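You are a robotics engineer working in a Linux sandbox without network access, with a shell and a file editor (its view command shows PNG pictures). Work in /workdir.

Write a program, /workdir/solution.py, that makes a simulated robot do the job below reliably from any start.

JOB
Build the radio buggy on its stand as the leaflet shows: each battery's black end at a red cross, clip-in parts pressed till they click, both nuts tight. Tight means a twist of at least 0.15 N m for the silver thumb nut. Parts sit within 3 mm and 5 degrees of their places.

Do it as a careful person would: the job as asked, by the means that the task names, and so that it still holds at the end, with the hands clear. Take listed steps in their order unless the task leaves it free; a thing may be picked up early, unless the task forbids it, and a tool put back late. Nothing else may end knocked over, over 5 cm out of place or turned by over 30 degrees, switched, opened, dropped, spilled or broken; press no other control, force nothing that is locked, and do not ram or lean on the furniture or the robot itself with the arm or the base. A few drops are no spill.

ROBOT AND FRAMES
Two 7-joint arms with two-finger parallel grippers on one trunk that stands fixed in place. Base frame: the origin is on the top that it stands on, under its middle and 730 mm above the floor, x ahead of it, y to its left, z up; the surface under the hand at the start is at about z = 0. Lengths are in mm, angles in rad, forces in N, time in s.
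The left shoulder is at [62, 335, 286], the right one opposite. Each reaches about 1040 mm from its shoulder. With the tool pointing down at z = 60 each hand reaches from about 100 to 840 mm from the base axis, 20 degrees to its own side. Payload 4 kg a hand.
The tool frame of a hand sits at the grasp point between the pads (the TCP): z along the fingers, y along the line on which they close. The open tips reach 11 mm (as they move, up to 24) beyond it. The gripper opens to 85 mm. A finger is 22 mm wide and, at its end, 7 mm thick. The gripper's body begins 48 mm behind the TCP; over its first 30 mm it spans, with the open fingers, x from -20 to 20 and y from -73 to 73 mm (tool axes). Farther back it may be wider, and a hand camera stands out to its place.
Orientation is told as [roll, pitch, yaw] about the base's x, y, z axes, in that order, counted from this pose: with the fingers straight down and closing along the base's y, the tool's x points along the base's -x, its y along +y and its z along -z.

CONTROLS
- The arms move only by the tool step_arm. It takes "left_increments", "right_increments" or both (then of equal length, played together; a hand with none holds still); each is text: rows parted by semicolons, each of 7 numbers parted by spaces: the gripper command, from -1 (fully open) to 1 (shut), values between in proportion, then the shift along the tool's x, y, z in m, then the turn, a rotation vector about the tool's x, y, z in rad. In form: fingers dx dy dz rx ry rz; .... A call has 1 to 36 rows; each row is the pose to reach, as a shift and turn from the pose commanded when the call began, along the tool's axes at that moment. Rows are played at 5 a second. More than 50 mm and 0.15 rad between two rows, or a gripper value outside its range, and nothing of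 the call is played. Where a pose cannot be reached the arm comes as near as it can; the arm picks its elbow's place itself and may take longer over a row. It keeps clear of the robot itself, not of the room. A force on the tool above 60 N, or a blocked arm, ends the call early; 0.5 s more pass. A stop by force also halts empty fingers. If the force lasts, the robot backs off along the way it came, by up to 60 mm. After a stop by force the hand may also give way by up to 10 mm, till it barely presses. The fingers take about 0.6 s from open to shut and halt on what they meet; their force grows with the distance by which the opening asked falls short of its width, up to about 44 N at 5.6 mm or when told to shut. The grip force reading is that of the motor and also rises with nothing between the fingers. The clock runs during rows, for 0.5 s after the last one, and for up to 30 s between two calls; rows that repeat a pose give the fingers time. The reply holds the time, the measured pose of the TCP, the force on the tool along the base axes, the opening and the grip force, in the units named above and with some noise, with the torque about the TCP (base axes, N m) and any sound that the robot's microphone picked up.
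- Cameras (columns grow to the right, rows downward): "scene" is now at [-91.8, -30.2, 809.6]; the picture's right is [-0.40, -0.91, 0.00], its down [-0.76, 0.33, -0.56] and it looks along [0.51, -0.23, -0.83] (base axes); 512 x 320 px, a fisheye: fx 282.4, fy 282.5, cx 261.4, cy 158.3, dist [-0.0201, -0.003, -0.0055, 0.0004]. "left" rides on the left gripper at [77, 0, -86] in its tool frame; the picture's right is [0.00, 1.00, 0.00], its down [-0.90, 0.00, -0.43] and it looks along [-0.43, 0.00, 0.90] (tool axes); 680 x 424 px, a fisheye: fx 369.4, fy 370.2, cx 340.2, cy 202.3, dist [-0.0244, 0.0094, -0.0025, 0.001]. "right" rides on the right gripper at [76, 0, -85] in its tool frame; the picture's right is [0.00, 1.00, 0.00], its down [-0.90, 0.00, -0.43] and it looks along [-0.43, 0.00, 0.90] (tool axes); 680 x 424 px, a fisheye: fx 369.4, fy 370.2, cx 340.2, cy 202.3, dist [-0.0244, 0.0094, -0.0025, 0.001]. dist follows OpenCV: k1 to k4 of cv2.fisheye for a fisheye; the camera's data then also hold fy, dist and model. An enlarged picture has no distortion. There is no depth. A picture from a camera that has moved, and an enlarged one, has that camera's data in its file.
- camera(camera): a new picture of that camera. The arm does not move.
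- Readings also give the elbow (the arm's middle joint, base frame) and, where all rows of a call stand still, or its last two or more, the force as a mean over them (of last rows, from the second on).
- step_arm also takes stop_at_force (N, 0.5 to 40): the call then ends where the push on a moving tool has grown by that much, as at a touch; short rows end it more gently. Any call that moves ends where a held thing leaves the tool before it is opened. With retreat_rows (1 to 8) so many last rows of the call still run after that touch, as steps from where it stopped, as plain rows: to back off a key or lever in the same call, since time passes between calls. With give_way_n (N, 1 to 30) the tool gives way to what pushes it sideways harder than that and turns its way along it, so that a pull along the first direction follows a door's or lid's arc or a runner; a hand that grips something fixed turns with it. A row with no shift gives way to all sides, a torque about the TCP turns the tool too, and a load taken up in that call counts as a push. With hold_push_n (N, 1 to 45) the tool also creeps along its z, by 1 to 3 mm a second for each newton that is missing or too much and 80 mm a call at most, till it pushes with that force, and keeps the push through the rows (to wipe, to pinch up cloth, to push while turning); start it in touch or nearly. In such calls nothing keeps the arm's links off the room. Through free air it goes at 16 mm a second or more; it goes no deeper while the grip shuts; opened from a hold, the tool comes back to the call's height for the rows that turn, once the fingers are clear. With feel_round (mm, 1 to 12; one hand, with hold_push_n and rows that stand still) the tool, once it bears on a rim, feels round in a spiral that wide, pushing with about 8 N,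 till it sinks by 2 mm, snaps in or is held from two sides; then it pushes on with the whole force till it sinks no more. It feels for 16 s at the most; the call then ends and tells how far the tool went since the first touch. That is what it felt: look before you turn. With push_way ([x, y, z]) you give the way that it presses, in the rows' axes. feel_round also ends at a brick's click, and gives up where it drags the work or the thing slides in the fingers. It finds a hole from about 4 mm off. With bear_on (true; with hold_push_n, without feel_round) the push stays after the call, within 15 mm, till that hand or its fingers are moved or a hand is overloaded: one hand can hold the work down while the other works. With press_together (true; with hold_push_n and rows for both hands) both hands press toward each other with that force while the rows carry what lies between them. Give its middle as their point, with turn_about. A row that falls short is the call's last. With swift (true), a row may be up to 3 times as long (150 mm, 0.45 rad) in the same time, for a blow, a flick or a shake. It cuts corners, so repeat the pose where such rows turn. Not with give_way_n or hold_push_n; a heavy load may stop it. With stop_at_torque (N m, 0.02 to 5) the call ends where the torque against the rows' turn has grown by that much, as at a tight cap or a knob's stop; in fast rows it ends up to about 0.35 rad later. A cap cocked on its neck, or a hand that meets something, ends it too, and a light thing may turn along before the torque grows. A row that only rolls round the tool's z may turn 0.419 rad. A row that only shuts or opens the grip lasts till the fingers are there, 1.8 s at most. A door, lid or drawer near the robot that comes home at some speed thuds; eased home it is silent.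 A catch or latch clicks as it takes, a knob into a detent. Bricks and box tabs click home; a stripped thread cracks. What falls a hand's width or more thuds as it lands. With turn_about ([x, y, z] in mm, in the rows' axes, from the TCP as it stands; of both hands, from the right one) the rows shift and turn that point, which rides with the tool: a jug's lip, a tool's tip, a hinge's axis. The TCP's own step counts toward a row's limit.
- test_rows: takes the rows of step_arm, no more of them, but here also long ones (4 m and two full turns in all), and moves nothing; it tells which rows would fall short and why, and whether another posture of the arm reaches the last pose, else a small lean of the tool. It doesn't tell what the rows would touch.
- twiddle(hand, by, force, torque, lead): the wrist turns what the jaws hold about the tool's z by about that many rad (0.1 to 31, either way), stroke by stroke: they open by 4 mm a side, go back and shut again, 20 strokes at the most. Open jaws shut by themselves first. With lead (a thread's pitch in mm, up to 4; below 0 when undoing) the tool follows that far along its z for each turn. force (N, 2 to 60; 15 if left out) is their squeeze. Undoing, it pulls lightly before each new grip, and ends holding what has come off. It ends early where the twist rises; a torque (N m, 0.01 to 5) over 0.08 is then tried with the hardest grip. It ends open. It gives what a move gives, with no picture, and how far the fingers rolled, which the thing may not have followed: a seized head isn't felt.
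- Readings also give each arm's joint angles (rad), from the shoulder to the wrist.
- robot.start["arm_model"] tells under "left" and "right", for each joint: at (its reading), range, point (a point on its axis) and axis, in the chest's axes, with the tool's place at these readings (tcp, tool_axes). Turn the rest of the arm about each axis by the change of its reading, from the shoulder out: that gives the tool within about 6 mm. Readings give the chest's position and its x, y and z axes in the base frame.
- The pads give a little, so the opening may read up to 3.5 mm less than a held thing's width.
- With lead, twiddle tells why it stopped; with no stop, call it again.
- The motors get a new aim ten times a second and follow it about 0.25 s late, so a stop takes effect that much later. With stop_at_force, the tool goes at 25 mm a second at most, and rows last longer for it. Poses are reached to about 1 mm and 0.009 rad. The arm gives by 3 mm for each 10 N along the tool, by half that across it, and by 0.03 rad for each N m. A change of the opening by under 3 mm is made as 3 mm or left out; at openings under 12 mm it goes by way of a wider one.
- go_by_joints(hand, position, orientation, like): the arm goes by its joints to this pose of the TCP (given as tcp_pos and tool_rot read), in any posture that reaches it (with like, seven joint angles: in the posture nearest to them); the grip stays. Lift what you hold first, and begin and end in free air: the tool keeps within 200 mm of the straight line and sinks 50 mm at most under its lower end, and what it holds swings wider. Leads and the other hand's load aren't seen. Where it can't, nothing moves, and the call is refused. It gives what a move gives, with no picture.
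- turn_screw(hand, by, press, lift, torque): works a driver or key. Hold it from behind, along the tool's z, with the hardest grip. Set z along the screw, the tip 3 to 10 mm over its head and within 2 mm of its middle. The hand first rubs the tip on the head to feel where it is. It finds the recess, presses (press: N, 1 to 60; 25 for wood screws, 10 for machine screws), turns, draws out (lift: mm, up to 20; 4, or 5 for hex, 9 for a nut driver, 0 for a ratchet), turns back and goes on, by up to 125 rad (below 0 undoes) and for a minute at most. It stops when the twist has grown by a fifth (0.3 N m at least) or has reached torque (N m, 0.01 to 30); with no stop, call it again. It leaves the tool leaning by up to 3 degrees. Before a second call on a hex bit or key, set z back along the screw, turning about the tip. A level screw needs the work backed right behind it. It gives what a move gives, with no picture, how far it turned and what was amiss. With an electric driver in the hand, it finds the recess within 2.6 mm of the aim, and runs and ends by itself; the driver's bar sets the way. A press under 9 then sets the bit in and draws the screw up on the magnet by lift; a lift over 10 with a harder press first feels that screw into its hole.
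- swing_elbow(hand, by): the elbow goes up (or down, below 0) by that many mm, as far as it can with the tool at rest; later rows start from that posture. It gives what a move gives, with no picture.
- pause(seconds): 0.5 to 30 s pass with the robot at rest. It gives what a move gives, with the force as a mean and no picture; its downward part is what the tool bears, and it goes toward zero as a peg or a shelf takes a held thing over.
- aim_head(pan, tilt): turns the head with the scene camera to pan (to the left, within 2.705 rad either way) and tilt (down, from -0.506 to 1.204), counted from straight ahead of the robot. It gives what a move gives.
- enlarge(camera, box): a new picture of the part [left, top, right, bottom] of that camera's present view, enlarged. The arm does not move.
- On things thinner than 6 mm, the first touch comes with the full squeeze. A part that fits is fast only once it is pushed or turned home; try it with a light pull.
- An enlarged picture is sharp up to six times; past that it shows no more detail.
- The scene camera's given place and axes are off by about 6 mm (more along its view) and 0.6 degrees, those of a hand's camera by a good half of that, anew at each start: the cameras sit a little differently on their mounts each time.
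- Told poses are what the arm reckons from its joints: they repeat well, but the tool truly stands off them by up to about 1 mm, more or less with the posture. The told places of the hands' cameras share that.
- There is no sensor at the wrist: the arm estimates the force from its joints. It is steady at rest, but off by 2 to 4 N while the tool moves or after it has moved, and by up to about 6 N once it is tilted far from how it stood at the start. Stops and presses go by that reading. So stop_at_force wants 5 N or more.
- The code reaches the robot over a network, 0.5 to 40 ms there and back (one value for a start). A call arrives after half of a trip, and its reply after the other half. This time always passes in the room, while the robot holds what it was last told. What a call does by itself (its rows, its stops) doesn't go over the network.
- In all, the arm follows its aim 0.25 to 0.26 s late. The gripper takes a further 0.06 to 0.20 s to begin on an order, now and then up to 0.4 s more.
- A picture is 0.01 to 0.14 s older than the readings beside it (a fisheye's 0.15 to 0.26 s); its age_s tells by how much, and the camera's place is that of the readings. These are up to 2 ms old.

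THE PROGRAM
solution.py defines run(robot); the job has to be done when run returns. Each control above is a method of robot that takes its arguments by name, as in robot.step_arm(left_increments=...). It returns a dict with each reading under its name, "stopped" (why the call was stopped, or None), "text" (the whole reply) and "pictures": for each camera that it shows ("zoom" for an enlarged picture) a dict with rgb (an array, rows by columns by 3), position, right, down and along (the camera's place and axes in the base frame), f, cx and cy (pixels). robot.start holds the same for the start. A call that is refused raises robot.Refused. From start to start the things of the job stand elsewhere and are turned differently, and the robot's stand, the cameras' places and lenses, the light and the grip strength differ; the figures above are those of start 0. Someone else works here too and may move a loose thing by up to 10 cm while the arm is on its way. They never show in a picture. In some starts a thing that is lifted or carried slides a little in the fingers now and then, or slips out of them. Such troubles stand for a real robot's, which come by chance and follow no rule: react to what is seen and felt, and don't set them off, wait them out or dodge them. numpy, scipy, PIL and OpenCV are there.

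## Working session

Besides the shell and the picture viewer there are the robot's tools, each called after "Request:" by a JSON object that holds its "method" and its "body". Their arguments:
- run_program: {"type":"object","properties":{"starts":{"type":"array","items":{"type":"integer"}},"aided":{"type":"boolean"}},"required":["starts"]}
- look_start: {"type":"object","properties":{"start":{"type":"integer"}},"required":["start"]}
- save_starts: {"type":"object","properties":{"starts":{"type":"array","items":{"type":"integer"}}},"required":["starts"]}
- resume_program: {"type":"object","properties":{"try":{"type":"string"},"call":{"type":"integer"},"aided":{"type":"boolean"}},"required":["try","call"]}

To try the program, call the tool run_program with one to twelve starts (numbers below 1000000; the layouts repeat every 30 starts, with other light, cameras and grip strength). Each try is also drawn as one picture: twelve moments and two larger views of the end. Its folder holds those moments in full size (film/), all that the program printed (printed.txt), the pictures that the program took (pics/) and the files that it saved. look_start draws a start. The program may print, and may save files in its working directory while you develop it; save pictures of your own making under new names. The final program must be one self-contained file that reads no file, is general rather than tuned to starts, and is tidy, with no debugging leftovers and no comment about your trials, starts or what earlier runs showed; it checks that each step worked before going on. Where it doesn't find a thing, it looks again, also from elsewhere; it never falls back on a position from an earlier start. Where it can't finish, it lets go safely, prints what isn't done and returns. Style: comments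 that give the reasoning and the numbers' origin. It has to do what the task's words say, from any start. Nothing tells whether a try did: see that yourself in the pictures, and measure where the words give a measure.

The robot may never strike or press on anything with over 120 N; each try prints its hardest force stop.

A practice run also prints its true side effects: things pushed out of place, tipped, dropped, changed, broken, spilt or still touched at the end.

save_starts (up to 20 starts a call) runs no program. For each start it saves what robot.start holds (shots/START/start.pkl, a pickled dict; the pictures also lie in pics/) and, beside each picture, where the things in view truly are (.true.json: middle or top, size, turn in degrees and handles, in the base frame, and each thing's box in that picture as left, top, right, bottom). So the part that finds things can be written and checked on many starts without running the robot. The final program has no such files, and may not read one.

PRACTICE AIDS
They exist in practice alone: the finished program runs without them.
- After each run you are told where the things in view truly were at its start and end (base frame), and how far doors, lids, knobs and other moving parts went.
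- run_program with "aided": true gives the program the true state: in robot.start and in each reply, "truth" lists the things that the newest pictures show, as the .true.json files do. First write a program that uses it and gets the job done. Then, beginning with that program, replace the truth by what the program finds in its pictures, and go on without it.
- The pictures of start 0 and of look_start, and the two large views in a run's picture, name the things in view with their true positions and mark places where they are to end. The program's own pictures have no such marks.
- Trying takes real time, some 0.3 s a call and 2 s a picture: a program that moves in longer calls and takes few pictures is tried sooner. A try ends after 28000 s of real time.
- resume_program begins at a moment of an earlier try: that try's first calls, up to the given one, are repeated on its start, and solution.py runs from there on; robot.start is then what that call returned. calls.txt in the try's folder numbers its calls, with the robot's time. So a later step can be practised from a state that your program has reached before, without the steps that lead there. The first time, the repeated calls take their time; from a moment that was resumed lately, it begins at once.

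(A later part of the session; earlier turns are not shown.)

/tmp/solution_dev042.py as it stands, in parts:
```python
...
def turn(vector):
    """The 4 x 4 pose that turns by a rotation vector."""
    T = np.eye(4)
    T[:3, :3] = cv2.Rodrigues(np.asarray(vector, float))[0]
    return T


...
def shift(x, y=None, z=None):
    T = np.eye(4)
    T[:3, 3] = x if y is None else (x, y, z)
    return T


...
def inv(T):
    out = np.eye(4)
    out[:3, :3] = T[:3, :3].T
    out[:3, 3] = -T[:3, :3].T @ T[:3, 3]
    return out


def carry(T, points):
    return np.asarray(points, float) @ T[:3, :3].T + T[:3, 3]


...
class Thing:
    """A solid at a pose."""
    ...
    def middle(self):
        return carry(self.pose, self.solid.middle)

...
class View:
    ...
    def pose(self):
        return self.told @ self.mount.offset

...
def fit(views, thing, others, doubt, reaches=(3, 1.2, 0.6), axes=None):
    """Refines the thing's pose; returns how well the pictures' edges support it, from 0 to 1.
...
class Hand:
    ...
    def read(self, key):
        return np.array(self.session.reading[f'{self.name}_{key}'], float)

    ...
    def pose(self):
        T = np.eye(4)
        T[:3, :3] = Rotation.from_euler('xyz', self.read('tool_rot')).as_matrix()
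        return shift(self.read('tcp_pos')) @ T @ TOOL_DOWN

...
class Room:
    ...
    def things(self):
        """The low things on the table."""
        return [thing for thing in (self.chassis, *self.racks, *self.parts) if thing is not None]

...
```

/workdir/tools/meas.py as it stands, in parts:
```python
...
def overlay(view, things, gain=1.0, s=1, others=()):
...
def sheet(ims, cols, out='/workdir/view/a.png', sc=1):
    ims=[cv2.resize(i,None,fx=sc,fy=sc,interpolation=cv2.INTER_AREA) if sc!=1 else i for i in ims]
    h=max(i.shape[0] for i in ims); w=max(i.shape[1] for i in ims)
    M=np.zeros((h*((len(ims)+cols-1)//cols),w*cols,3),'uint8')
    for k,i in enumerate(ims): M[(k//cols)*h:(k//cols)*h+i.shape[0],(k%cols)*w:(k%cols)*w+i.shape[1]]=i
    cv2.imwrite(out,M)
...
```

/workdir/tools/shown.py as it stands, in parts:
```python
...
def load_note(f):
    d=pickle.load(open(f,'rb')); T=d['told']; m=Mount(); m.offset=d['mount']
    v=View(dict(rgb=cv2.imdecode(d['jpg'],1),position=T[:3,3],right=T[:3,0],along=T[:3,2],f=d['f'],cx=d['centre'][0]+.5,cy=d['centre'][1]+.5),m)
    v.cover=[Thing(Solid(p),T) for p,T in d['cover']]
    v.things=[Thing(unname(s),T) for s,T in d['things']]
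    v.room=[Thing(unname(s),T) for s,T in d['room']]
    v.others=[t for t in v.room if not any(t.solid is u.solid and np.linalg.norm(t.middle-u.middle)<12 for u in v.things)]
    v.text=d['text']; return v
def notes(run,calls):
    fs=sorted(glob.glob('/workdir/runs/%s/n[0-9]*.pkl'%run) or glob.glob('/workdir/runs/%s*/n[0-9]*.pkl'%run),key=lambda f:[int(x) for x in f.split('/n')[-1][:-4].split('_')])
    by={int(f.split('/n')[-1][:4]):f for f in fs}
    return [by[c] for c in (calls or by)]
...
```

```bash
cd /workdir; grep -n 'DROP\|CHECKPOINT' runs/043_start41/log.txt; awk '/CHECKPOINT 4 /{f=1} f' runs/043_start41/log.txt | cut -c1-230 | head -70
```

```text
71:CHECKPOINT 0 call 80 cpu 136 mem 419
72:DROPS {0: 1, 4: 1, 10: 1}
95: 112  402.2  DROP motor [276.44 -18.42 100.2 ]
177:CHECKPOINT 1 call 191 cpu 292 mem 497
195:CHECKPOINT 2 call 215 cpu 309 mem 497
216:CHECKPOINT 3 call 239 cpu 321 mem 497
249:CHECKPOINT 4 call 287 cpu 372 mem 497
261: 302  943.1  DROP axle clamp [285.77 -95.68 104.88]
CHECKPOINT 4 call 287 cpu 372 mem 497
 288  905.3  went left 0.03 [378.2 218.  204.9] took 2.97 at [ 0.25  0.28 -0.06  1.89 -0.04  1.09  2.33]
 289  908.0  went left 0.07 [207.7 377.2 242.9] took 2.70 at [-0.5  -0.11  0.07  2.23 -0.13  1.27  2.71]
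 291  909.1  inspect axle clamp axle(180,334,12)0.89
 291  909.1  plan axle clamp right 1.59 True 0.02 0.00 0
 292  925.4  went left 0.01 [450.3 408.  581.9] took 8.56 at [-0.2  -0.09 -0.    1.19  0.    1.51  0.  ]
 294  929.9  went right 0.01 [ 613.4 -101.7  392.2] took 3.16 at [ 0.39  0.49  0.    0.97  0.01  1.39 -0.48]
 295  933.2  went right 0.01 [194.9 340.5  90.5] took 3.30 at [ 1.37  1.1  -0.01  0.72  0.01  1.3  -0.96]
 296  933.2  approach 0.87 0.59 0.00 10.27
 299  937.5  grasp False 28.10 28 [-0.1   0.12 -0.4 ] [-1.5  1.1  0.7]
 301  938.6  in hand [0.81 0.88 0.88 0.88] [-0.15  0.29  0.15] [-0.08  0.2   0.13]
 302  943.1  went right 0.01 [303.7 -93.4 140.4] took 4.23 at [ 0.76  0.32 -0.01  2.1   0.    0.72 -0.66]
 302  943.1  DROP axle clamp [285.77 -95.68 104.88]
 306  948.4  TROUBLE axle clamp it has slipped out
 308  951.4  went right 0.04 [ 244.8 -110.3  225.8] took 1.65 at [ 0.96 -0.11 -0.04  2.29  0.18  0.72 -0.59]
 310  953.1  search [293.39 -85.92   0.  ] 826 bumper(396,-40,6)0.94 wing(159,-10,11)0.88 nut(423,-154,14)0.96 axle(306,-35,43)0.75 battery(382,96,5)0.93
 311  967.1  went right 0.09 [257.2 -59.5 269.6] took 1.33 at [ 0.98 -0.05 -0.08  2.08  0.17  0.89 -0.63]
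 312  967.1  inspect axle clamp axle(305,-34,43)0.61
 312  967.1  study axle(305,-34,43)0.61
 313  977.5  went right 0.02 [345.4 -55.4 172. ] took 2.61 at [ 0.47  0.53  0.02  1.73 -0.43  1.19 -0.75]
 314  977.5  study+
 315  983.2  went right 0.05 [261.8 -12.2 172. ] took 5.55 at [ 1.33  0.43 -0.05  1.93  0.56  1.03  0.88]
 316  983.2  study+
 317  986.5  went right 0.03 [ 484.9 -242.3  356.4] took 3.18 at [0.39 0.16 0.01 1.56 0.27 1.26 0.45]
 318  989.8  went right 0.06 [ 388.8 -553.4  581.9] took 3.30 at [-0.54 -0.1   0.05  1.2   0.01  1.5  -0.  ]
 319  992.3  went left 0.02 [488.8 126.6 376.7] took 2.47 at [ 0.53  0.31 -0.03  1.28  0.18  1.45  0.34]
 320  995.1  went left 0.03 [278.4 -80.  173.7] took 2.80 at [ 1.28  0.72 -0.03  1.35  0.35  1.42  0.67]
 321  995.1  study+
 321  995.1  settle axle(305,-36,53)0.78 [-117.83 -129.77   -6.98]
 321  995.1  plan axle clamp right 7.87 False 0.87 1.15 0
 322 1027.7  went left 0.04 [489.  126.9 377.4] took 2.60 at [0.57 0.31 0.02 1.28 0.16 1.46 0.34]
 323 1030.2  went left 0.02 [450.2 407.6 582.5] took 2.50 at [-0.18 -0.1   0.01  1.2   0.    1.5  -0.01]
 325 1034.2  went right 0.01 [ 500.  -304.9  302.5] took 2.57 at [-0.18  0.35  0.02  1.51 -0.37  1.36 -0.18]
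 326 1036.8  went right 0.01 [342.1 -73.7 109.4] took 2.60 at [ 0.18  0.79 -0.01  1.83 -0.75  1.2  -0.36]
 327 1036.8  approach 0.92 1.16 0.01 2.39
 330 1041.3  grasp False 28.10 28 [ 0.14  0.07 -0.2 ] [-0.1  2.2  3.1]
 332 1042.4  in hand [0.67 0.91 0.91 0.91] [ 0.04  0.13 -1.12] [ 0.43  0.62 -0.29]
 333 1044.6  went right 0.01 [312.6 -43.4 208. ] took 1.38 at [ 0.26  0.56 -0.01  1.85 -0.76  1.32 -0.55]
 334 1049.0  went right 0.05 [384.8 221.6 128.1] took 4.40 at [ 0.79  0.68 -0.25  1.81 -0.99  0.03  0.05]
REFUSED go_by_joints it found no way there; nothing moved {'hand': 'right', 'position': array([279.19, 274.43, 211.75]), 'orientation': array([ 0.  ,  1.14, -2.63]), 'like': array([ 1.31,  0.81, -0.49,  1.77, -1.32, -1.26,  0.75])
 335 1051.5  went right 0.03 [351.1 287.2 159.7] took 2.50 at [ 1.07  0.74 -0.34  1.79 -1.15 -0.59  0.38]
 336 1054.1  went right 0.02 [278.3 275.  211.7] took 2.60 at [ 1.32  0.81 -0.47  1.76 -1.33 -1.25  0.76]
 337 1055.7  went right 0.02 [280.  278.4  53.6] took 1.60 at [ 1.39  1.14 -0.36  1.72 -1.15 -1.29  0.46]
 338 1055.7  in hand [0.61 0.82 0.92 0.91] [1.08 0.01 1.78] [-0.27 -1.71 -0.15]
 342 1061.0  plan axle clamp left 1.75 True 0.95 0.26 0
 343 1066.5  went right 0.01 [419.  200.7 280.3] took 2.54 at [ 1.29  0.53 -0.    1.96 -1.15 -0.78  0.64]
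 344 1070.8  went right 0.02 [255.6 412.6 226.6] took 4.30 at [ 1.26  0.75  0.01  1.25 -0.33  0.48 -0.54]
 345 1075.2  went right 0.05 [418.8 200.8 279.3] took 4.40 at [ 1.23  0.97  0.05  0.53  0.49  1.75 -1.74]
 346 1078.4  went right 0.02 [ 601.8 -242.   457.8] took 3.20 at [ 0.31  0.43  0.01  0.87  0.26  1.62 -0.87]
 347 1081.6  went right 0.06 [ 388.6 -553.   581.9] took 3.20 at [-0.54 -0.1   0.05  1.2   0.01  1.5  -0.01]
 349 1086.3  went left 0.01 [348.2 316.8  82.9] took 3.38 at [-0.22  0.96  0.    1.6  -0.25  1.51 -0.16]
 350 1086.3  approach 0.55 5.43 0.02 20
 353 1090.9  grasp False 28.10 28 [ 0.22  0.31 -0.27] [-0.1 -0.1  0.1]
 355 1092.0  in hand [0.24 0.25 0.32 0.59] [-0.58  0.03  1.47] [ 0.05  5.81 -0.38]
 356 1093.5  went left 0.00 [314.1 298.1 120.8] took 0.95 at [-0.21  0.84 -0.    1.74 -0.27  1.49 -0.18]
 357 1097.4  went left 0.04 [320.6  82.8 120.1] took 3.90 at [ 0.5   0.69 -0.04  1.68 -0.26  1.25  0.91]
 358 1101.9  went left 0.02 [ 330.1 -131.9  126.4] took 4.50 at [ 0.95  0.76 -0.02  1.35 -0.13  1.12  2.24]
 359 1102.8  went left 0.03 [ 328.2 -134.6  100. ] took 0.90 at [ 0.96  0.79 -0.03  1.38 -0.13  1.06  2.24]
 361 1103.7  in hand [0.24 0.27 0.41 0.42] [ 1.69  0.09 -1.55] [ 0.06 16.85  0.13]
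 361 1103.7  TROUBLE axle clamp it cannot be made out between the fingers
 363 1106.6  went left 0.04 [ 328.4 -130.6  136.6] took 0.95 at [ 0.94  0.75 -0.04  1.33 -0.11  1.16  2.21]
 364 1110.8  went left 0.03 [384.9 132.  102.8] took 4.20 at [ 0.36  0.82 -0.05  1.5  -0.18  1.38  1.01]
 365 1114.9  went left 0.00 [314.2 296.3 136.7] took 4.10 at [-0.21  0.89  0.    1.68 -0.28  1.61 -0.17]
 366 1115.9  went left 0.00 [314.6 297.   78.6] took 1.00 at [-0.21  1.    0.    1.67 -0.28  1.51 -0.13]
 367 1118.3    <step_arm> stopped in row 9 (left hand): the force on the tool changed by as much as was asked; the commanded pose now lies on the row's line, as far along as the tool got
 370 1125.3  went left 0.05 [256.2 262.  246.7] took 4.33 at [ 0.67 -0.27 -0.04  2.33  0.3   1.01 -1.39]
 372 1126.6  inspect axle clamp axle(301,288,11)0.88
 372 1126.6  study axle(301,288,11)0.88
 373 1131.4  went left 0.03 [327.6 333.7 141.6] took 3.39 at [-0.34  0.42  0.03  2.08 -0.35  1.04 -0.44]
 374 1131.4  study+
```

View /workdir/runs/043_start41/film.png

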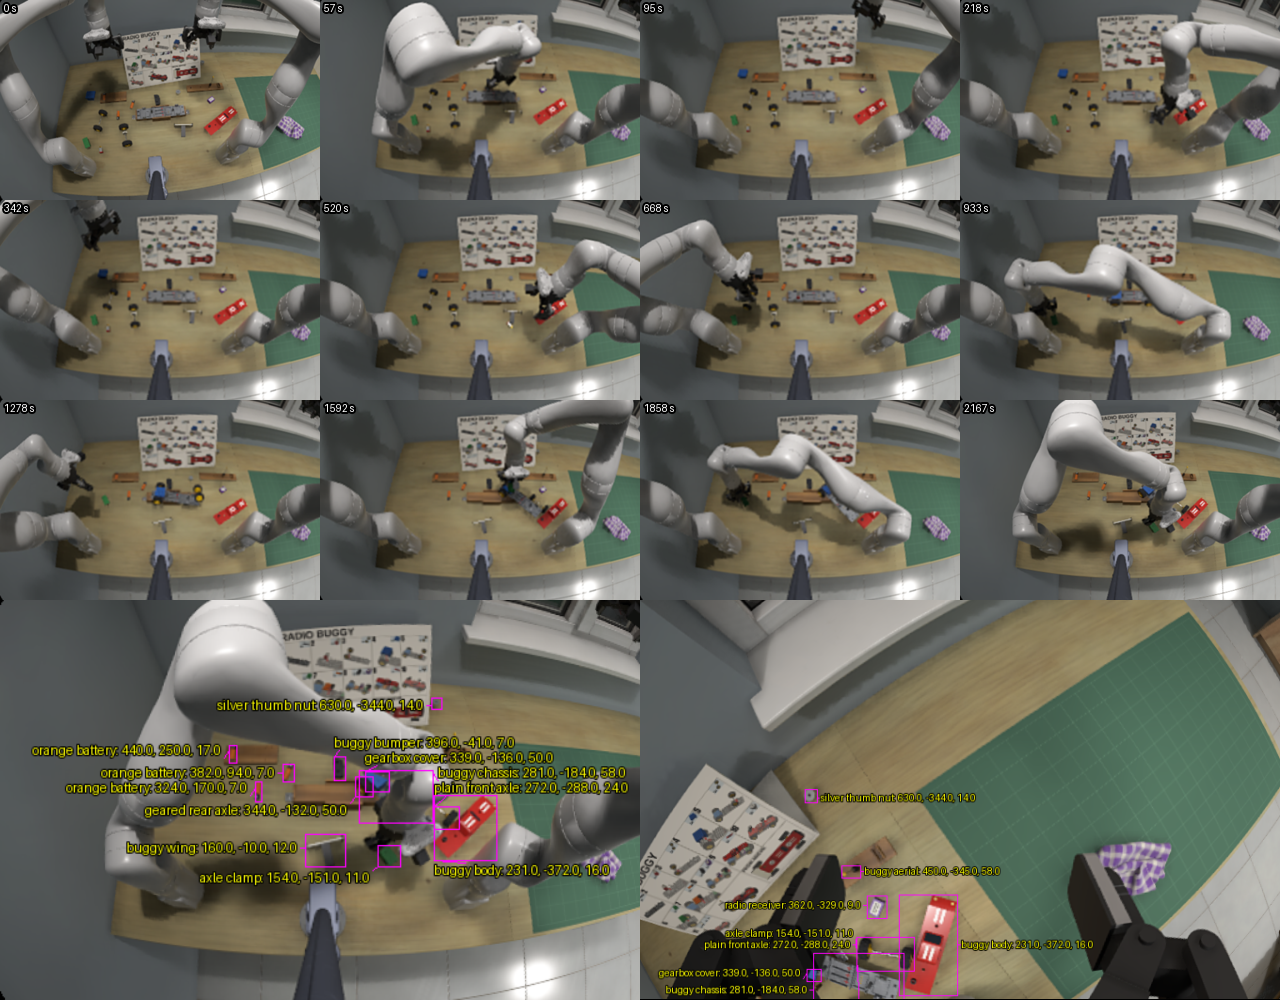

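```bash
cd /workdir; awk '$1>374 && $1<520' runs/043_start41/log.txt | grep -v ' went \|study+' | cut -c1-200 | head -75; grep -n -m3 'passed its limit' runs/043_start41/log.txt | cut -c1-250
```

```text
 378 1136.5  settle axle(300,288,10)0.84 [-0.12 -0.13  0.27]
 378 1136.5  plan axle clamp right 0.79 True 0.01 0.00 0
 384 1158.4  approach 0.89 0.55 0.01 9.21
 387 1162.9  grasp False 28.10 28 [-0.16 -0.41  0.3 ] [-1.6  0.4  2.1]
 389 1164.0  in hand [0.93 0.93 0.75 0.57] [0. 0. 0.] [-0. -0.  0.]
 392 1176.5    <step_arm> stops so far: 1, the hardest at 60 N | stopped in row 2 (right hand): the force on the tool passed its limit at 60 N (the readings are from after the stop); the commanded pos
 393 1176.5  in hand [0.15 0.29 0.85 0.44] [  0.24   0.32 -10.33] [ 0.22  2.58 -0.17]
 393 1176.5  buggy 0.29 [0.27 0.16 0.03] -0.04
 393 1176.5  line up [ 1.49  2.94 35.98] [-0.76  2.11 -0.06]
 394 1177.9    <step_arm> stops so far: 2, the hardest at 60 N | stopped in row 3 (right hand): the force on the tool passed its limit at 60 N (the readings are from after the stop); the commanded pos
 395 1177.9  in hand [0.78 0.85 0.87 0.63] [-0.27 -0.11 -0.21] [-0.11  0.77 -0.24]
 395 1177.9  buggy 0.31 [0.27 0.53 0.52] -0.33
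 395 1177.9  line up [ 1.42  1.4  35.19] [-0.66  1.91  0.06]
 396 1179.3    <step_arm> stops so far: 3, the hardest at 60 N | stopped in row 2 (right hand): the force on the tool passed its limit at 60 N (the readings are from after the stop); the commanded pos
 397 1179.3  in hand [0.49 0.54 0.88 0.87] [ 0.79 -0.15 -4.09] [ 0.15  7.73 -0.15]
 397 1179.3  buggy 0.35 [0.34 0.94 0.56] -0.22
 397 1179.3  line up [ 4.06  1.38 36.76] [-0.94  6.95 -0.05]
 398 1180.9    <step_arm> stops so far: 3, the hardest at 60 N
 399 1180.9  in hand [0.26 0.38 0.42 0.46] [-0.04 -1.01 -0.29] [-0.07 -0.31 -0.22]
 399 1180.9  TROUBLE axle clamp it cannot be made out between the fingers
 400 1182.6    <step_arm> stops so far: 3, the hardest at 60 N
 401 1184.2    <go_by_joints> stops so far: 3, the hardest at 60 N
 402 1192.7    <go_by_joints> stops so far: 3, the hardest at 60 N
 403 1194.8    <step_arm> stops so far: 3, the hardest at 60 N | stopped in row 8 (right hand): the force on the tool changed by as much as was asked; the commanded pose now lies on the row's line, as
 404 1196.2    <step_arm> stops so far: 3, the hardest at 60 N
 405 1197.7    <step_arm> stops so far: 3, the hardest at 60 N
 406 1200.7    <go_by_joints> stops so far: 3, the hardest at 60 N
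 407 1203.8    <go_by_joints> stops so far: 3, the hardest at 60 N
 408 1207.5    <go_by_joints> stops so far: 3, the hardest at 60 N
 409 1207.5  inspect axle clamp axle(301,292,11)0.92
 409 1207.5  study axle(301,292,11)0.92
 410 1212.2    <go_by_joints> stops so far: 3, the hardest at 60 N
 412 1214.9    <go_by_joints> stops so far: 3, the hardest at 60 N
 414 1218.5    <go_by_joints> stops so far: 3, the hardest at 60 N
 415 1218.5  settle axle(301,292,11)0.82 [ -0.55  -1.7  179.95]
 415 1218.5  plan axle clamp right 0.72 True 0.02 0.00 0
 416 1231.5    <go_by_joints> stops so far: 3, the hardest at 60 N
 417 1232.8    <step_arm> stops so far: 3, the hardest at 60 N
 418 1237.2    <go_by_joints> stops so far: 3, the hardest at 60 N
 419 1241.5    <go_by_joints> stops so far: 3, the hardest at 60 N
 420 1241.5  approach 0.88 1.35 0.00 9.74
 421 1242.7    <step_arm> stops so far: 3, the hardest at 60 N
 422 1244.6    <step_arm> stops so far: 3, the hardest at 60 N
 423 1246.0    <step_arm> stops so far: 3, the hardest at 60 N
 423 1246.0  grasp False 28.10 28 [0.28 0.12 0.17] [-1.7  2.3  1.2]
 424 1247.1    <step_arm> stops so far: 3, the hardest at 60 N
 425 1247.1  in hand [0.78 0.93 0.63 0.38] [-0.79  0.25  0.09] [ 0.19  0.53 -0.09]
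 426 1251.9    <go_by_joints> stops so far: 3, the hardest at 60 N
 427 1252.9    <go_by_joints> stops so far: 3, the hardest at 60 N
 428 1253.8    <step_arm> stops so far: 3, the hardest at 60 N
 429 1253.8  in hand [0.2  0.23 0.3  0.37] [ 3.05  0.07 -1.91] [-0.02  8.84 -0.14]
 429 1253.8  TROUBLE axle clamp it cannot be made out between the fingers
 430 1255.5    <step_arm> stops so far: 3, the hardest at 60 N
 431 1256.7    <go_by_joints> stops so far: 3, the hardest at 60 N
 432 1260.8    <go_by_joints> stops so far: 3, the hardest at 60 N
 433 1263.2    <step_arm> stops so far: 3, the hardest at 60 N | stopped in row 9 (right hand): the force on the tool changed by as much as was asked; the commanded pose now lies on the row's line, as
 434 1264.3    <step_arm> stops so far: 3, the hardest at 60 N
 435 1265.8    <step_arm> stops so far: 3, the hardest at 60 N
 436 1270.2    <go_by_joints> stops so far: 3, the hardest at 60 N
 437 1274.5    <go_by_joints> stops so far: 3, the hardest at 60 N
 438 1278.3    <go_by_joints> stops so far: 3, the hardest at 60 N
 439 1278.3  inspect axle clamp axle(292,289,11)0.93
 439 1278.3  study axle(292,289,11)0.93
 440 1283.3    <go_by_joints> stops so far: 3, the hardest at 60 N
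 442 1285.9    <go_by_joints> stops so far: 3, the hardest at 60 N
 444 1288.5    <go_by_joints> stops so far: 3, the hardest at 60 N
 445 1288.5  settle axle(292,289,11)0.82 [  -1.02   -1.15 -179.86]
 445 1288.5  plan axle clamp right 0.72 True 0.02 0.00 0
 446 1301.9    <go_by_joints> stops so far: 3, the hardest at 60 N
 447 1303.2    <step_arm> stops so far: 3, the hardest at 60 N
 448 1307.6    <go_by_joints> stops so far: 3, the hardest at 60 N
 449 1311.8    <go_by_joints> stops so far: 3, the hardest at 60 N
 450 1311.8  approach 0.87 1.16 0.01 9.48
 451 1313.0    <step_arm> stops so far: 3, the hardest at 60 N
 452 1315.0    <step_arm> stops so far: 3, the hardest at 60 N
334: 392 1176.5    <step_arm> stops so far: 1, the hardest at 60 N | stopped in row 2 (right hand): the force on the tool passed its limit at 60 N (the readings are from after the stop); the commanded pose is now the measured one
338: 394 1177.9    <step_arm> stops so far: 2, the hardest at 60 N | stopped in row 3 (right hand): the force on the tool passed its limit at 60 N (the readings are from after the stop); the commanded pose is now the measured one
342: 396 1179.3    <step_arm> stops so far: 3, the hardest at 60 N | stopped in row 2 (right hand): the force on the tool passed its limit at 60 N (the readings are from after the stop); the commanded pose is now the measured one
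```

```bash
cd /workdir; cat tools/shown.py | head -40; python3 tools/shown.py 043_start41 327 332 338 350 355 361
```

```text
"""shown.py run [calls...]: sheet of noted views with model edges"""
exec(open('/workdir/tools/meas.py').read())
def unname(s): return eval(s) if isinstance(s, str) else Solid(s)
def load_note(f):
    d=pickle.load(open(f,'rb')); T=d['told']; m=Mount(); m.offset=d['mount']
    v=View(dict(rgb=cv2.imdecode(d['jpg'],1),position=T[:3,3],right=T[:3,0],along=T[:3,2],f=d['f'],cx=d['centre'][0]+.5,cy=d['centre'][1]+.5),m)
    v.cover=[Thing(Solid(p),T) for p,T in d['cover']]
    v.things=[Thing(unname(s),T) for s,T in d['things']]
    v.room=[Thing(unname(s),T) for s,T in d['room']]
    v.others=[t for t in v.room if not any(t.solid is u.solid and np.linalg.norm(t.middle-u.middle)<12 for u in v.things)]
    v.text=d['text']; return v
def notes(run,calls):
    fs=sorted(glob.glob('/workdir/runs/%s/n[0-9]*.pkl'%run) or glob.glob('/workdir/runs/%s*/n[0-9]*.pkl'%run),key=lambda f:[int(x) for x in f.split('/n')[-1][:-4].split('_')])
    by={int(f.split('/n')[-1][:4]):f for f in fs}
    return [by[c] for c in (calls or by)]
if __name__=='__main__' and sys.argv[0].endswith('shown.py'):
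    a=sys.argv[2:]; raw='raw' in a; a=[int(x) for x in a if x!='raw']
    ims=[]
    for f in notes(sys.argv[1],a):
        v=load_note(f); im=overlay(v,[] if raw else v.things,others=v.others)
        cv2.putText(im,f.split('/n')[-1][:4]+' '+v.text[:22],(5,22),0,0.7,(0,255,255),2); ims.append(im)
    n=len(ims); cols=1 if n==1 else 2 if n<=4 else 3 if n<=9 else 4 if n<=16 else 6
    sheet(ims,cols,sc=min(1,2.2/cols))
```

View /workdir/view/a.png

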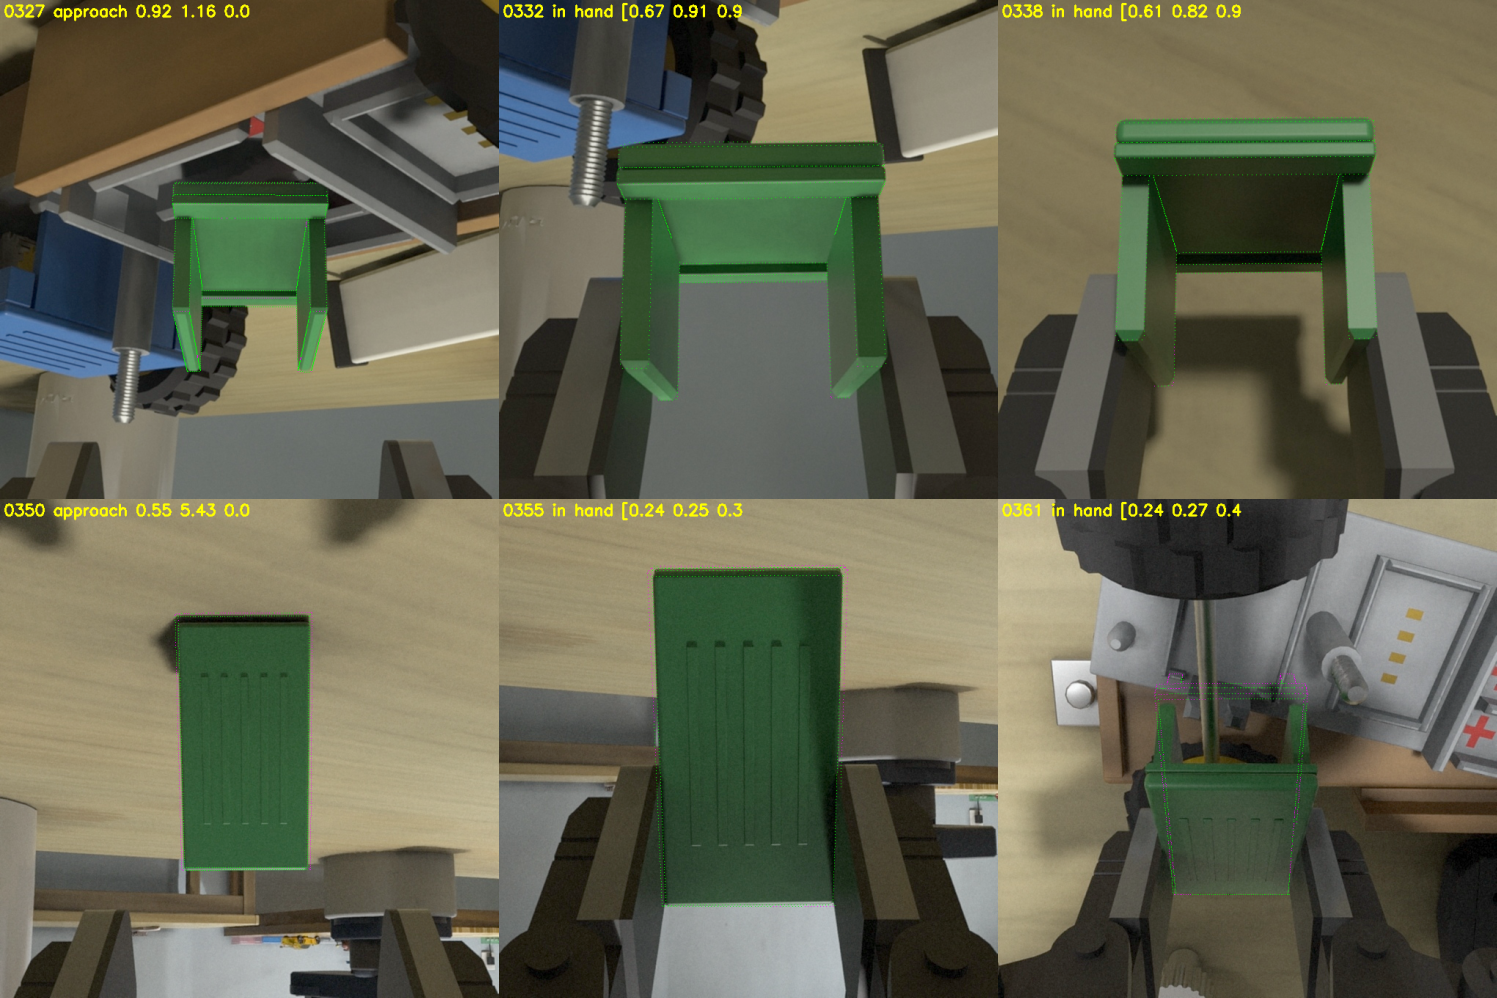

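```bash
cd /workdir; cat > /tmp/a.py <<'E'
import sys; sys.argv=['x']
exec(open('/workdir/tools/shown.py').read())
ims=[]
for f in notes('043_start41',[321,327,332,350,355,361]):
    v=load_note(f)
    ch=v.room[0]
    t=Thing(ch.solid,ch.pose)
    print(f[-14:], 'chassis support', round(fit([v],t,v.room[1:],(1.2,1.2,.4,.002,.002,.01)),2), (inv(ch.pose)@t.pose)[:3,3].round(1))
    p=v.things[0]
    print('  believed', p.middle.round(1), p.pose[2,:3].round(2), 'lowest', carry(p.pose,p.solid.corners)[:,2].min().round(1))
    for tw in (-0.35,-0.2,0,0.2,0.35):
        c=shift(p.solid.middle)
        q=Thing(p.solid,p.pose@c@turn(X*tw)@inv(c))
        s=fit([v],q,[],(4,4,4,.2,.2,.2),(8,4,2,1,.6))
        print('   ',tw,round(s,2),q.middle.round(1),q.pose[2,:3].round(2),carry(q.pose,p.solid.corners)[:,2].min().round(1))
    ims.append(overlay(v,[ch],others=v.room[1:]))
sheet(ims,3,sc=0.7)
E
OMP_NUM_THREADS=1 python3 /tmp/a.py; awk '/CHECKPOINT 14 /{f=1} f' runs/043_start77/log.txt | cut -c1-210 | grep -v study+ | head -60
```

```text
1/n0321_97.pkl chassis support 0.76 [0.7 1.2 0.3]
  believed [305.5 -36.2  53.4] [ 0.08 -0.08 -0.99] lowest 38.8
    -0.35 0.7 [303.9 -39.   55.4] [ 0.15 -0.05 -0.99] 40.8
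    -0.2 0.68 [304.6 -38.6  54.6] [ 0.16 -0.09 -0.98] 38.8
    0 0.7 [303.7 -38.8  55.3] [ 0.15 -0.06 -0.99] 40.5
    0.2 0.68 [304.6 -38.6  54.6] [ 0.16 -0.09 -0.98] 38.7
    0.35 0.68 [304.7 -38.5  54.5] [ 0.16 -0.09 -0.98] 38.6
1/n0327_98.pkl chassis support 0.82 [0.8 1.4 0.2]
  believed [304.8 -35.7  52.8] [-0.08  0.07 -0.99] lowest 38.4
    -0.35 0.82 [304.6 -35.5  52.5] [-0.07  0.06 -1.  ] 38.4
    -0.2 0.82 [304.6 -35.5  52.5] [-0.07  0.06 -1.  ] 38.4
    0 0.82 [304.6 -35.5  52.5] [-0.07  0.06 -1.  ] 38.4
    0.2 0.82 [304.6 -35.5  52.5] [-0.07  0.06 -1.  ] 38.4
    0.35 0.82 [304.6 -35.4  52.5] [-0.07  0.06 -1.  ] 38.5
1/n0332_99.pkl chassis support 0.88 [-0.1  1.1  0. ]
  believed [305.2 -36.6  93. ] [-0.09  0.06 -0.99] lowest 78.7
    -0.35 0.87 [306.8 -38.1  93.4] [-0.09  0.06 -0.99] 79.2
    -0.2 0.84 [307.1 -38.4  93.4] [-0.09  0.05 -0.99] 79.4
    0 0.8 [307.4 -38.7  93.5] [-0.09  0.05 -0.99] 79.4
    0.2 0.89 [305.6 -37.   93.1] [-0.1   0.06 -0.99] 78.8
    0.35 0.54 [306.8 -37.9  93.3] [-0.14 -0.32 -0.94] 72.2
/n0350_101.pkl chassis support 0.0 [0. 0. 0.]
  believed [304.1 293.9  22.8] [0.   0.94 0.35] lowest -0.1
    -0.35 0.45 [306.1 295.1  23.6] [0.   0.92 0.39] 0.6
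    -0.2 0.43 [306.2 295.2  23.7] [0.   0.92 0.38] 0.7
    0 0.34 [306.5 294.2  23.7] [-0.03  0.93  0.37] 0.3
    0.2 0.36 [306.1 294.1  23.5] [-0.03  0.93  0.36] 0.2
    0.35 0.43 [305.3 295.8  23.9] [0.03 0.94 0.33] 0.1
/n0355_102.pkl chassis support 0.0 [0. 0. 0.]
  believed [302.9 292.9  62.6] [0.01 0.89 0.45] lowest 39.4
    -0.35 0.67 [302.6 292.7  62.5] [0.01 0.89 0.45] 39.2
    -0.2 0.66 [302.6 292.7  62.5] [0.01 0.89 0.45] 39.2
    0 0.57 [302.8 293.   62.7] [0.02 0.9  0.44] 39.3
    0.2 0.65 [302.6 292.7  62.5] [0.01 0.89 0.45] 39.2
    0.35 0.61 [302.7 292.8  62.6] [0.02 0.9  0.44] 39.3
/n0361_103.pkl chassis support 0.32 [ 0.  -0.4 -0. ]
  believed [ 313.7 -134.2   68.3] [ 0.02 -0.28  0.96] lowest 51.5
    -0.35 0.88 [ 316.  -134.    77.3] [ 0.02 -0.63  0.77] 55.4
    -0.2 0.47 [ 313.7 -133.9   74.5] [ 0.01 -0.5   0.87] 54.3
    0 0.45 [ 313.2 -134.    71.8] [ 0.02 -0.39  0.92] 53.1
    0.2 0.47 [ 311.9 -133.5   75.3] [ 0.07 -0.44  0.89] 55.1
    0.35 0.44 [ 316.4 -137.7   64.3] [ 0.25 -0.26  0.93] 44.7
CHECKPOINT 14 call 795 cpu 597 mem 656
 796 2367.9  went right 0.02 [221.2 -47.6 240.2] took 1.56 at [ 1.16  0.28  0.02  1.78  0.1   1.31 -2.75]
 797 2371.6  went right 0.06 [ 287.9 -421.3  240.6] took 3.70 at [ 0.02 -0.09  0.06  2.22  0.32  1.03 -1.7 ]
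 799 2373.2  inspect wing wing(284,-472,11)0.88
 799 2373.2  study wing(284,-472,11)0.88
 800 2379.1  went right 0.04 [ 262.7 -519.2  140. ] took 3.94 at [-1.14  0.39  0.04  2.15 -0.48  0.96 -0.56]
 801 2379.1  settle level wing(284,-472,11)0.88
 801 2379.1  plan wing right 1.82 True 0.53 0.78 1
 803 2397.9  went right 0.02 [ 308.6 -474.5   81.8] took 10.75 at [-0.76  0.76 -0.53  1.87  0.43  1.19  2.93]
 804 2397.9  approach 0.74 0.63 0.00 1.65
 807 2402.2  grasp False 19.90 20 [-0.63 -0.19 -0.07] [ 0.4 -1.2 -0.6]
 809 2403.3  in hand [0.87 0.92 0.86 0.88] [-0.73  0.49  0.58] [ 0.29  0.21 -0.19]
 810 2406.6  went right 0.01 [ 276.4 -466.4  206.1] took 1.98 at [-1.16  0.7  -1.16  1.84  0.49  1.58  2.74]
 811 2411.5  went right 0.04 [ 235.7 -254.2  197.9] took 4.90 at [ 0.45  0.45 -0.04  1.96  0.05  1.45  1.53]
 812 2416.6  went right 0.03 [183.9 -38.3 198.5] took 5.10 at [ 1.19  0.72  0.03  1.47 -0.    1.73  0.02]
 813 2417.4  went right 0.01 [185.5 -38.7 172.6] took 0.80 at [ 1.16  0.77 -0.01  1.48  0.02  1.68  0.01]
 813 2417.4  DROP wing [179.35 -54.76 133.58]
 814 2418.6    <step_arm> heard: thud
 817 2422.5  TROUBLE wing it has slipped out
 819 2427.7  went right 0.04 [ 219.8 -103.9  228.8] took 3.68 at [ 0.76 -0.11  0.03  2.28 -0.28  0.81  1.02]
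 821 2429.4  search [224.93 -55.94   0.  ] 757 wing(54,-65,11)0.90
 822 2432.9  went right 0.02 [  74.4 -110.3  240.2] took 1.89 at [ 1.18 -0.29 -0.01  2.36 -0.28  0.91  1.05]
 823 2432.9  inspect wing wing(54,-66,11)0.74
 823 2432.9  study wing(54,-66,11)0.74
 824 2440.2  went right 0.01 [ 99.6 -87.7 139.7] took 5.83 at [ 0.82  0.23  0.01  2.45 -0.73  0.73 -0.71]
 826 2443.5  went right 0.08 [ 421.8 -191.6  318.7] took 2.63 at [ 0.18  0.06  0.09  1.83 -0.37  1.11 -0.35]
 827 2446.1  went right 0.04 [ 388.9 -553.5  582.2] took 2.60 at [-0.56 -0.1   0.03  1.2   0.    1.5  -0.  ]
 828 2451.0  went left 0.01 [323.  201.1 277.1] took 3.59 at [-0.02 -0.34 -0.61  2.32  0.17  0.67 -0.71]
 829 2456.7  went left 0.03 [328.9 199.3 279.5] took 5.70 at [ 0.87  0.11 -0.03  1.96  0.46  1.29  1.01]
 830 2460.1  went left 0.01 [  30.2 -101.8  138.4] took 3.40 at [ 1.51  0.84 -0.46  1.34  0.42  1.52  0.06]
 833 2465.9  went left 0.04 [328.9 199.7 280.1] took 3.57 at [ 0.87  0.1  -0.04  1.96  0.46  1.29  1.01]
 834 2468.5  went left 0.00 [328.9 199.3 279.9] took 2.60 at [0.64 0.33 0.   1.66 0.18 1.59 0.37]
 835 2471.8  went left 0.02 [  74.8 -101.6  138.2] took 3.30 at [ 1.18  0.83 -0.45  1.35  0.1   1.43 -0.55]
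 836 2471.8  settle wing(54,-66,13)0.79 [-0.35 -0.85 -0.31]
 836 2471.8  plan wing left 7.99 False 0.27 0.24 1
 838 2509.2  went left 0.01 [  64.4 -108.1  138.1] took 5.70 at [ 1.72  0.59  0.01  1.66  0.25  1.06 -2.31]
 839 2510.3  went left 0.02 [  65.5 -107.7   84.3] took 1.10 at [ 1.72  0.68  0.02  1.71  0.27  0.92 -2.34]
 840 2510.3  approach 0.79 1.48 0.01 3.19
 843 2514.9  grasp False 2.30 2.20 [ 0.33 -0.2  -0.62] [0.6 1.6 0.9]
 845 2516.1  in hand [0.64 0.77 0.75 0.76] [0.26 0.26 0.58] [-0.26  0.39 -0.04]
 846 2518.5    <go_by_joints> heard: pop | stops so far: 1, the hardest at 66 N | stopped (left hand): the force on the tool passed its limit at 66 N (the readings are from after the stop); the commanded pose i
 846 2518.5  went left 0.20 [135.6 -50.5  68.4] took 1.78 at [ 1.43  0.51 -0.07  2.16  0.47  0.39 -2.19]
 846 2518.5  TROUBLE wing stopped (left hand): the force on the tool passed its limit at 66 N (the readings are from after the stop); the commanded pose is now the measured one
 847 2519.8    <step_arm> heard: snap | stops so far: 1, the hardest at 66 N
 848 2521.2    <go_by_joints> stops so far: 1, the hardest at 66 N
 848 2521.2  went left 0.03 [203.8  74.8  62.1] took 1.34 at [ 1.35  0.49  0.03  2.32  0.57  0.46 -2.31]
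 849 2523.4    <step_arm> stops so far: 1, the hardest at 66 N | stopped in row 8 (left hand): the force on the tool changed by as much as was asked; the commanded pose now lies on the row's line, as far along 
 850 2524.8    <step_arm> stops so far: 1, the hardest at 66 N
 851 2526.3    <step_arm> stops so far: 1, the hardest at 66 N
 852 2529.0    <go_by_joints> stops so far: 1, the hardest at 66 N
 852 2529.0  went left 0.01 [152.5  65.5 232.6] took 2.61 at [ 1.43  0.18  0.01  1.96  0.18  1.22 -2.54]
 853 2530.5    <step_arm> stops so far: 1, the hardest at 66 N
 854 2530.5  inspect wing wing(178,110,11)0.75
 854 2530.5  study wing(178,110,11)0.75
 855 2538.6    <go_by_joints> stops so far: 1, the hardest at 66 N
 855 2538.6  went left 0.04 [218.  132.5 134.9] took 6.49 at [ 0.39  0.36 -0.04  2.25 -0.48  0.88 -0.58]
 857 2541.2    <go_by_joints> stops so far: 1, the hardest at 66 N
 857 2541.2  went left 0.03 [200.   70.8 134.4] took 2.31 at [ 1.04  0.56 -0.03  1.84  0.01  1.21 -0.03]
 859 2543.3    <go_by_joints> stops so far: 1, the hardest at 66 N
 859 2543.3  went left 0.04 [154.2  71.8 134.3] took 1.93 at [ 1.48  0.47 -0.04  2.02  0.3   1.07  0.38]
```

View /workdir/view/a.png

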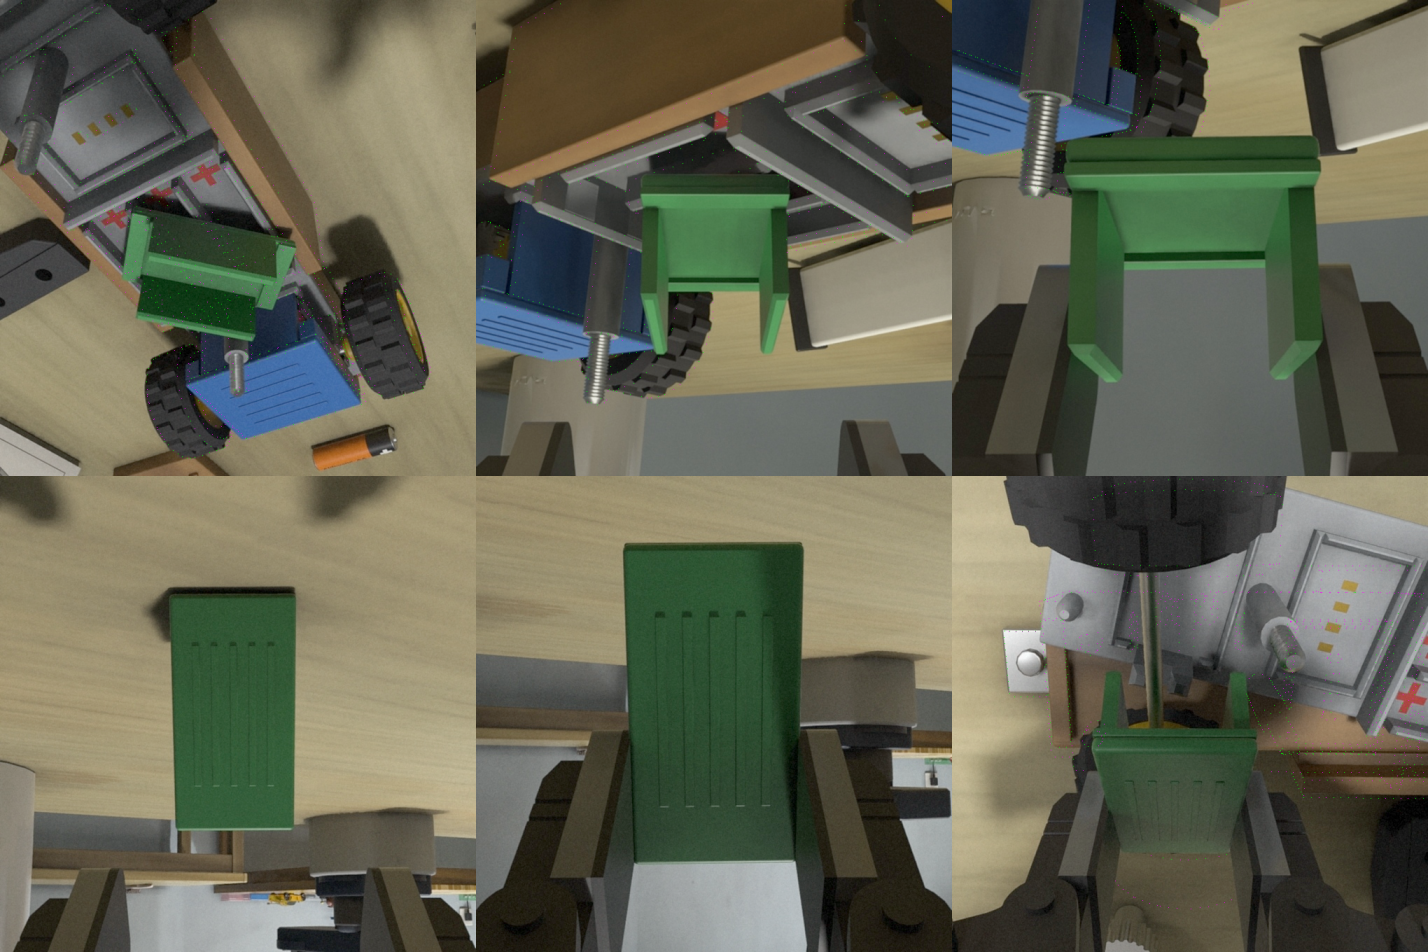

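```bash
cd /workdir; grep -E '^ *(84[3-8])\b' runs/043_start77/calls.txt | cut -c1-420; grep -E '^ *(35[4-9]|360)\b' runs/043_start41/calls.txt | cut -c1-420; cat tools/st.py; ls runs/043_start41 | grep -v '^n0' 
```

```text
843 2514.9 s step_arm
844 2516.1 s step_arm
845 2516.1 s enlarge
846 2518.5 s go_by_joints
847 2519.8 s step_arm
848 2521.2 s go_by_joints
354 1092.0 s step_arm
355 1092.0 s enlarge
356 1093.5 s go_by_joints
357 1097.4 s go_by_joints
358 1101.9 s go_by_joints
359 1102.8 s go_by_joints
360 1103.7 s step_arm
"""load(run, tag) -> Builder from a checkpoint, arms parked, no robot"""
import sys, json, glob, pickle, time, zlib, os
os.chdir('/tmp')
exec(''.join(open(f).read() for f in sorted(glob.glob('/workdir/src/[a-y]_*.py')))+open('/workdir/tools/dev.py').read()+open('/workdir/tools/truth.py').read())
def log(t): print(t)
class Fake:
    Refused = ValueError
    def __init__(s, start): s.start = start
def place(b, hand, q):
    T = hand.chain.forward(q)[0][0]; r = b.session.reading
    r[hand.name + '_joint angles'] = list(q); r[hand.name + '_tcp_pos'] = list(T[:3, 3])
    r[hand.name + '_tool_rot'] = list(Rotation.from_matrix((T @ TOOL_DOWN)[:3, :3]).as_euler('xyz')); hand.aim = T
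def load(run, tag):
    st = pickle.loads(zlib.decompress(open(sorted(glob.glob('/workdir/runs/%s*/state_%s.pkl' % (run, tag)))[0], 'rb').read()))
    b = restore(Fake(dict(st['start'])), st)
    for h in b.hands: place(b, h, h.resting)
    return b
calls.txt
fault.txt
film
film.png
log.txt
pics
printed.txt
solution.py
state_0.pkl
state_1.pkl
state_2.pkl
state_3.pkl
state_4.pkl
```

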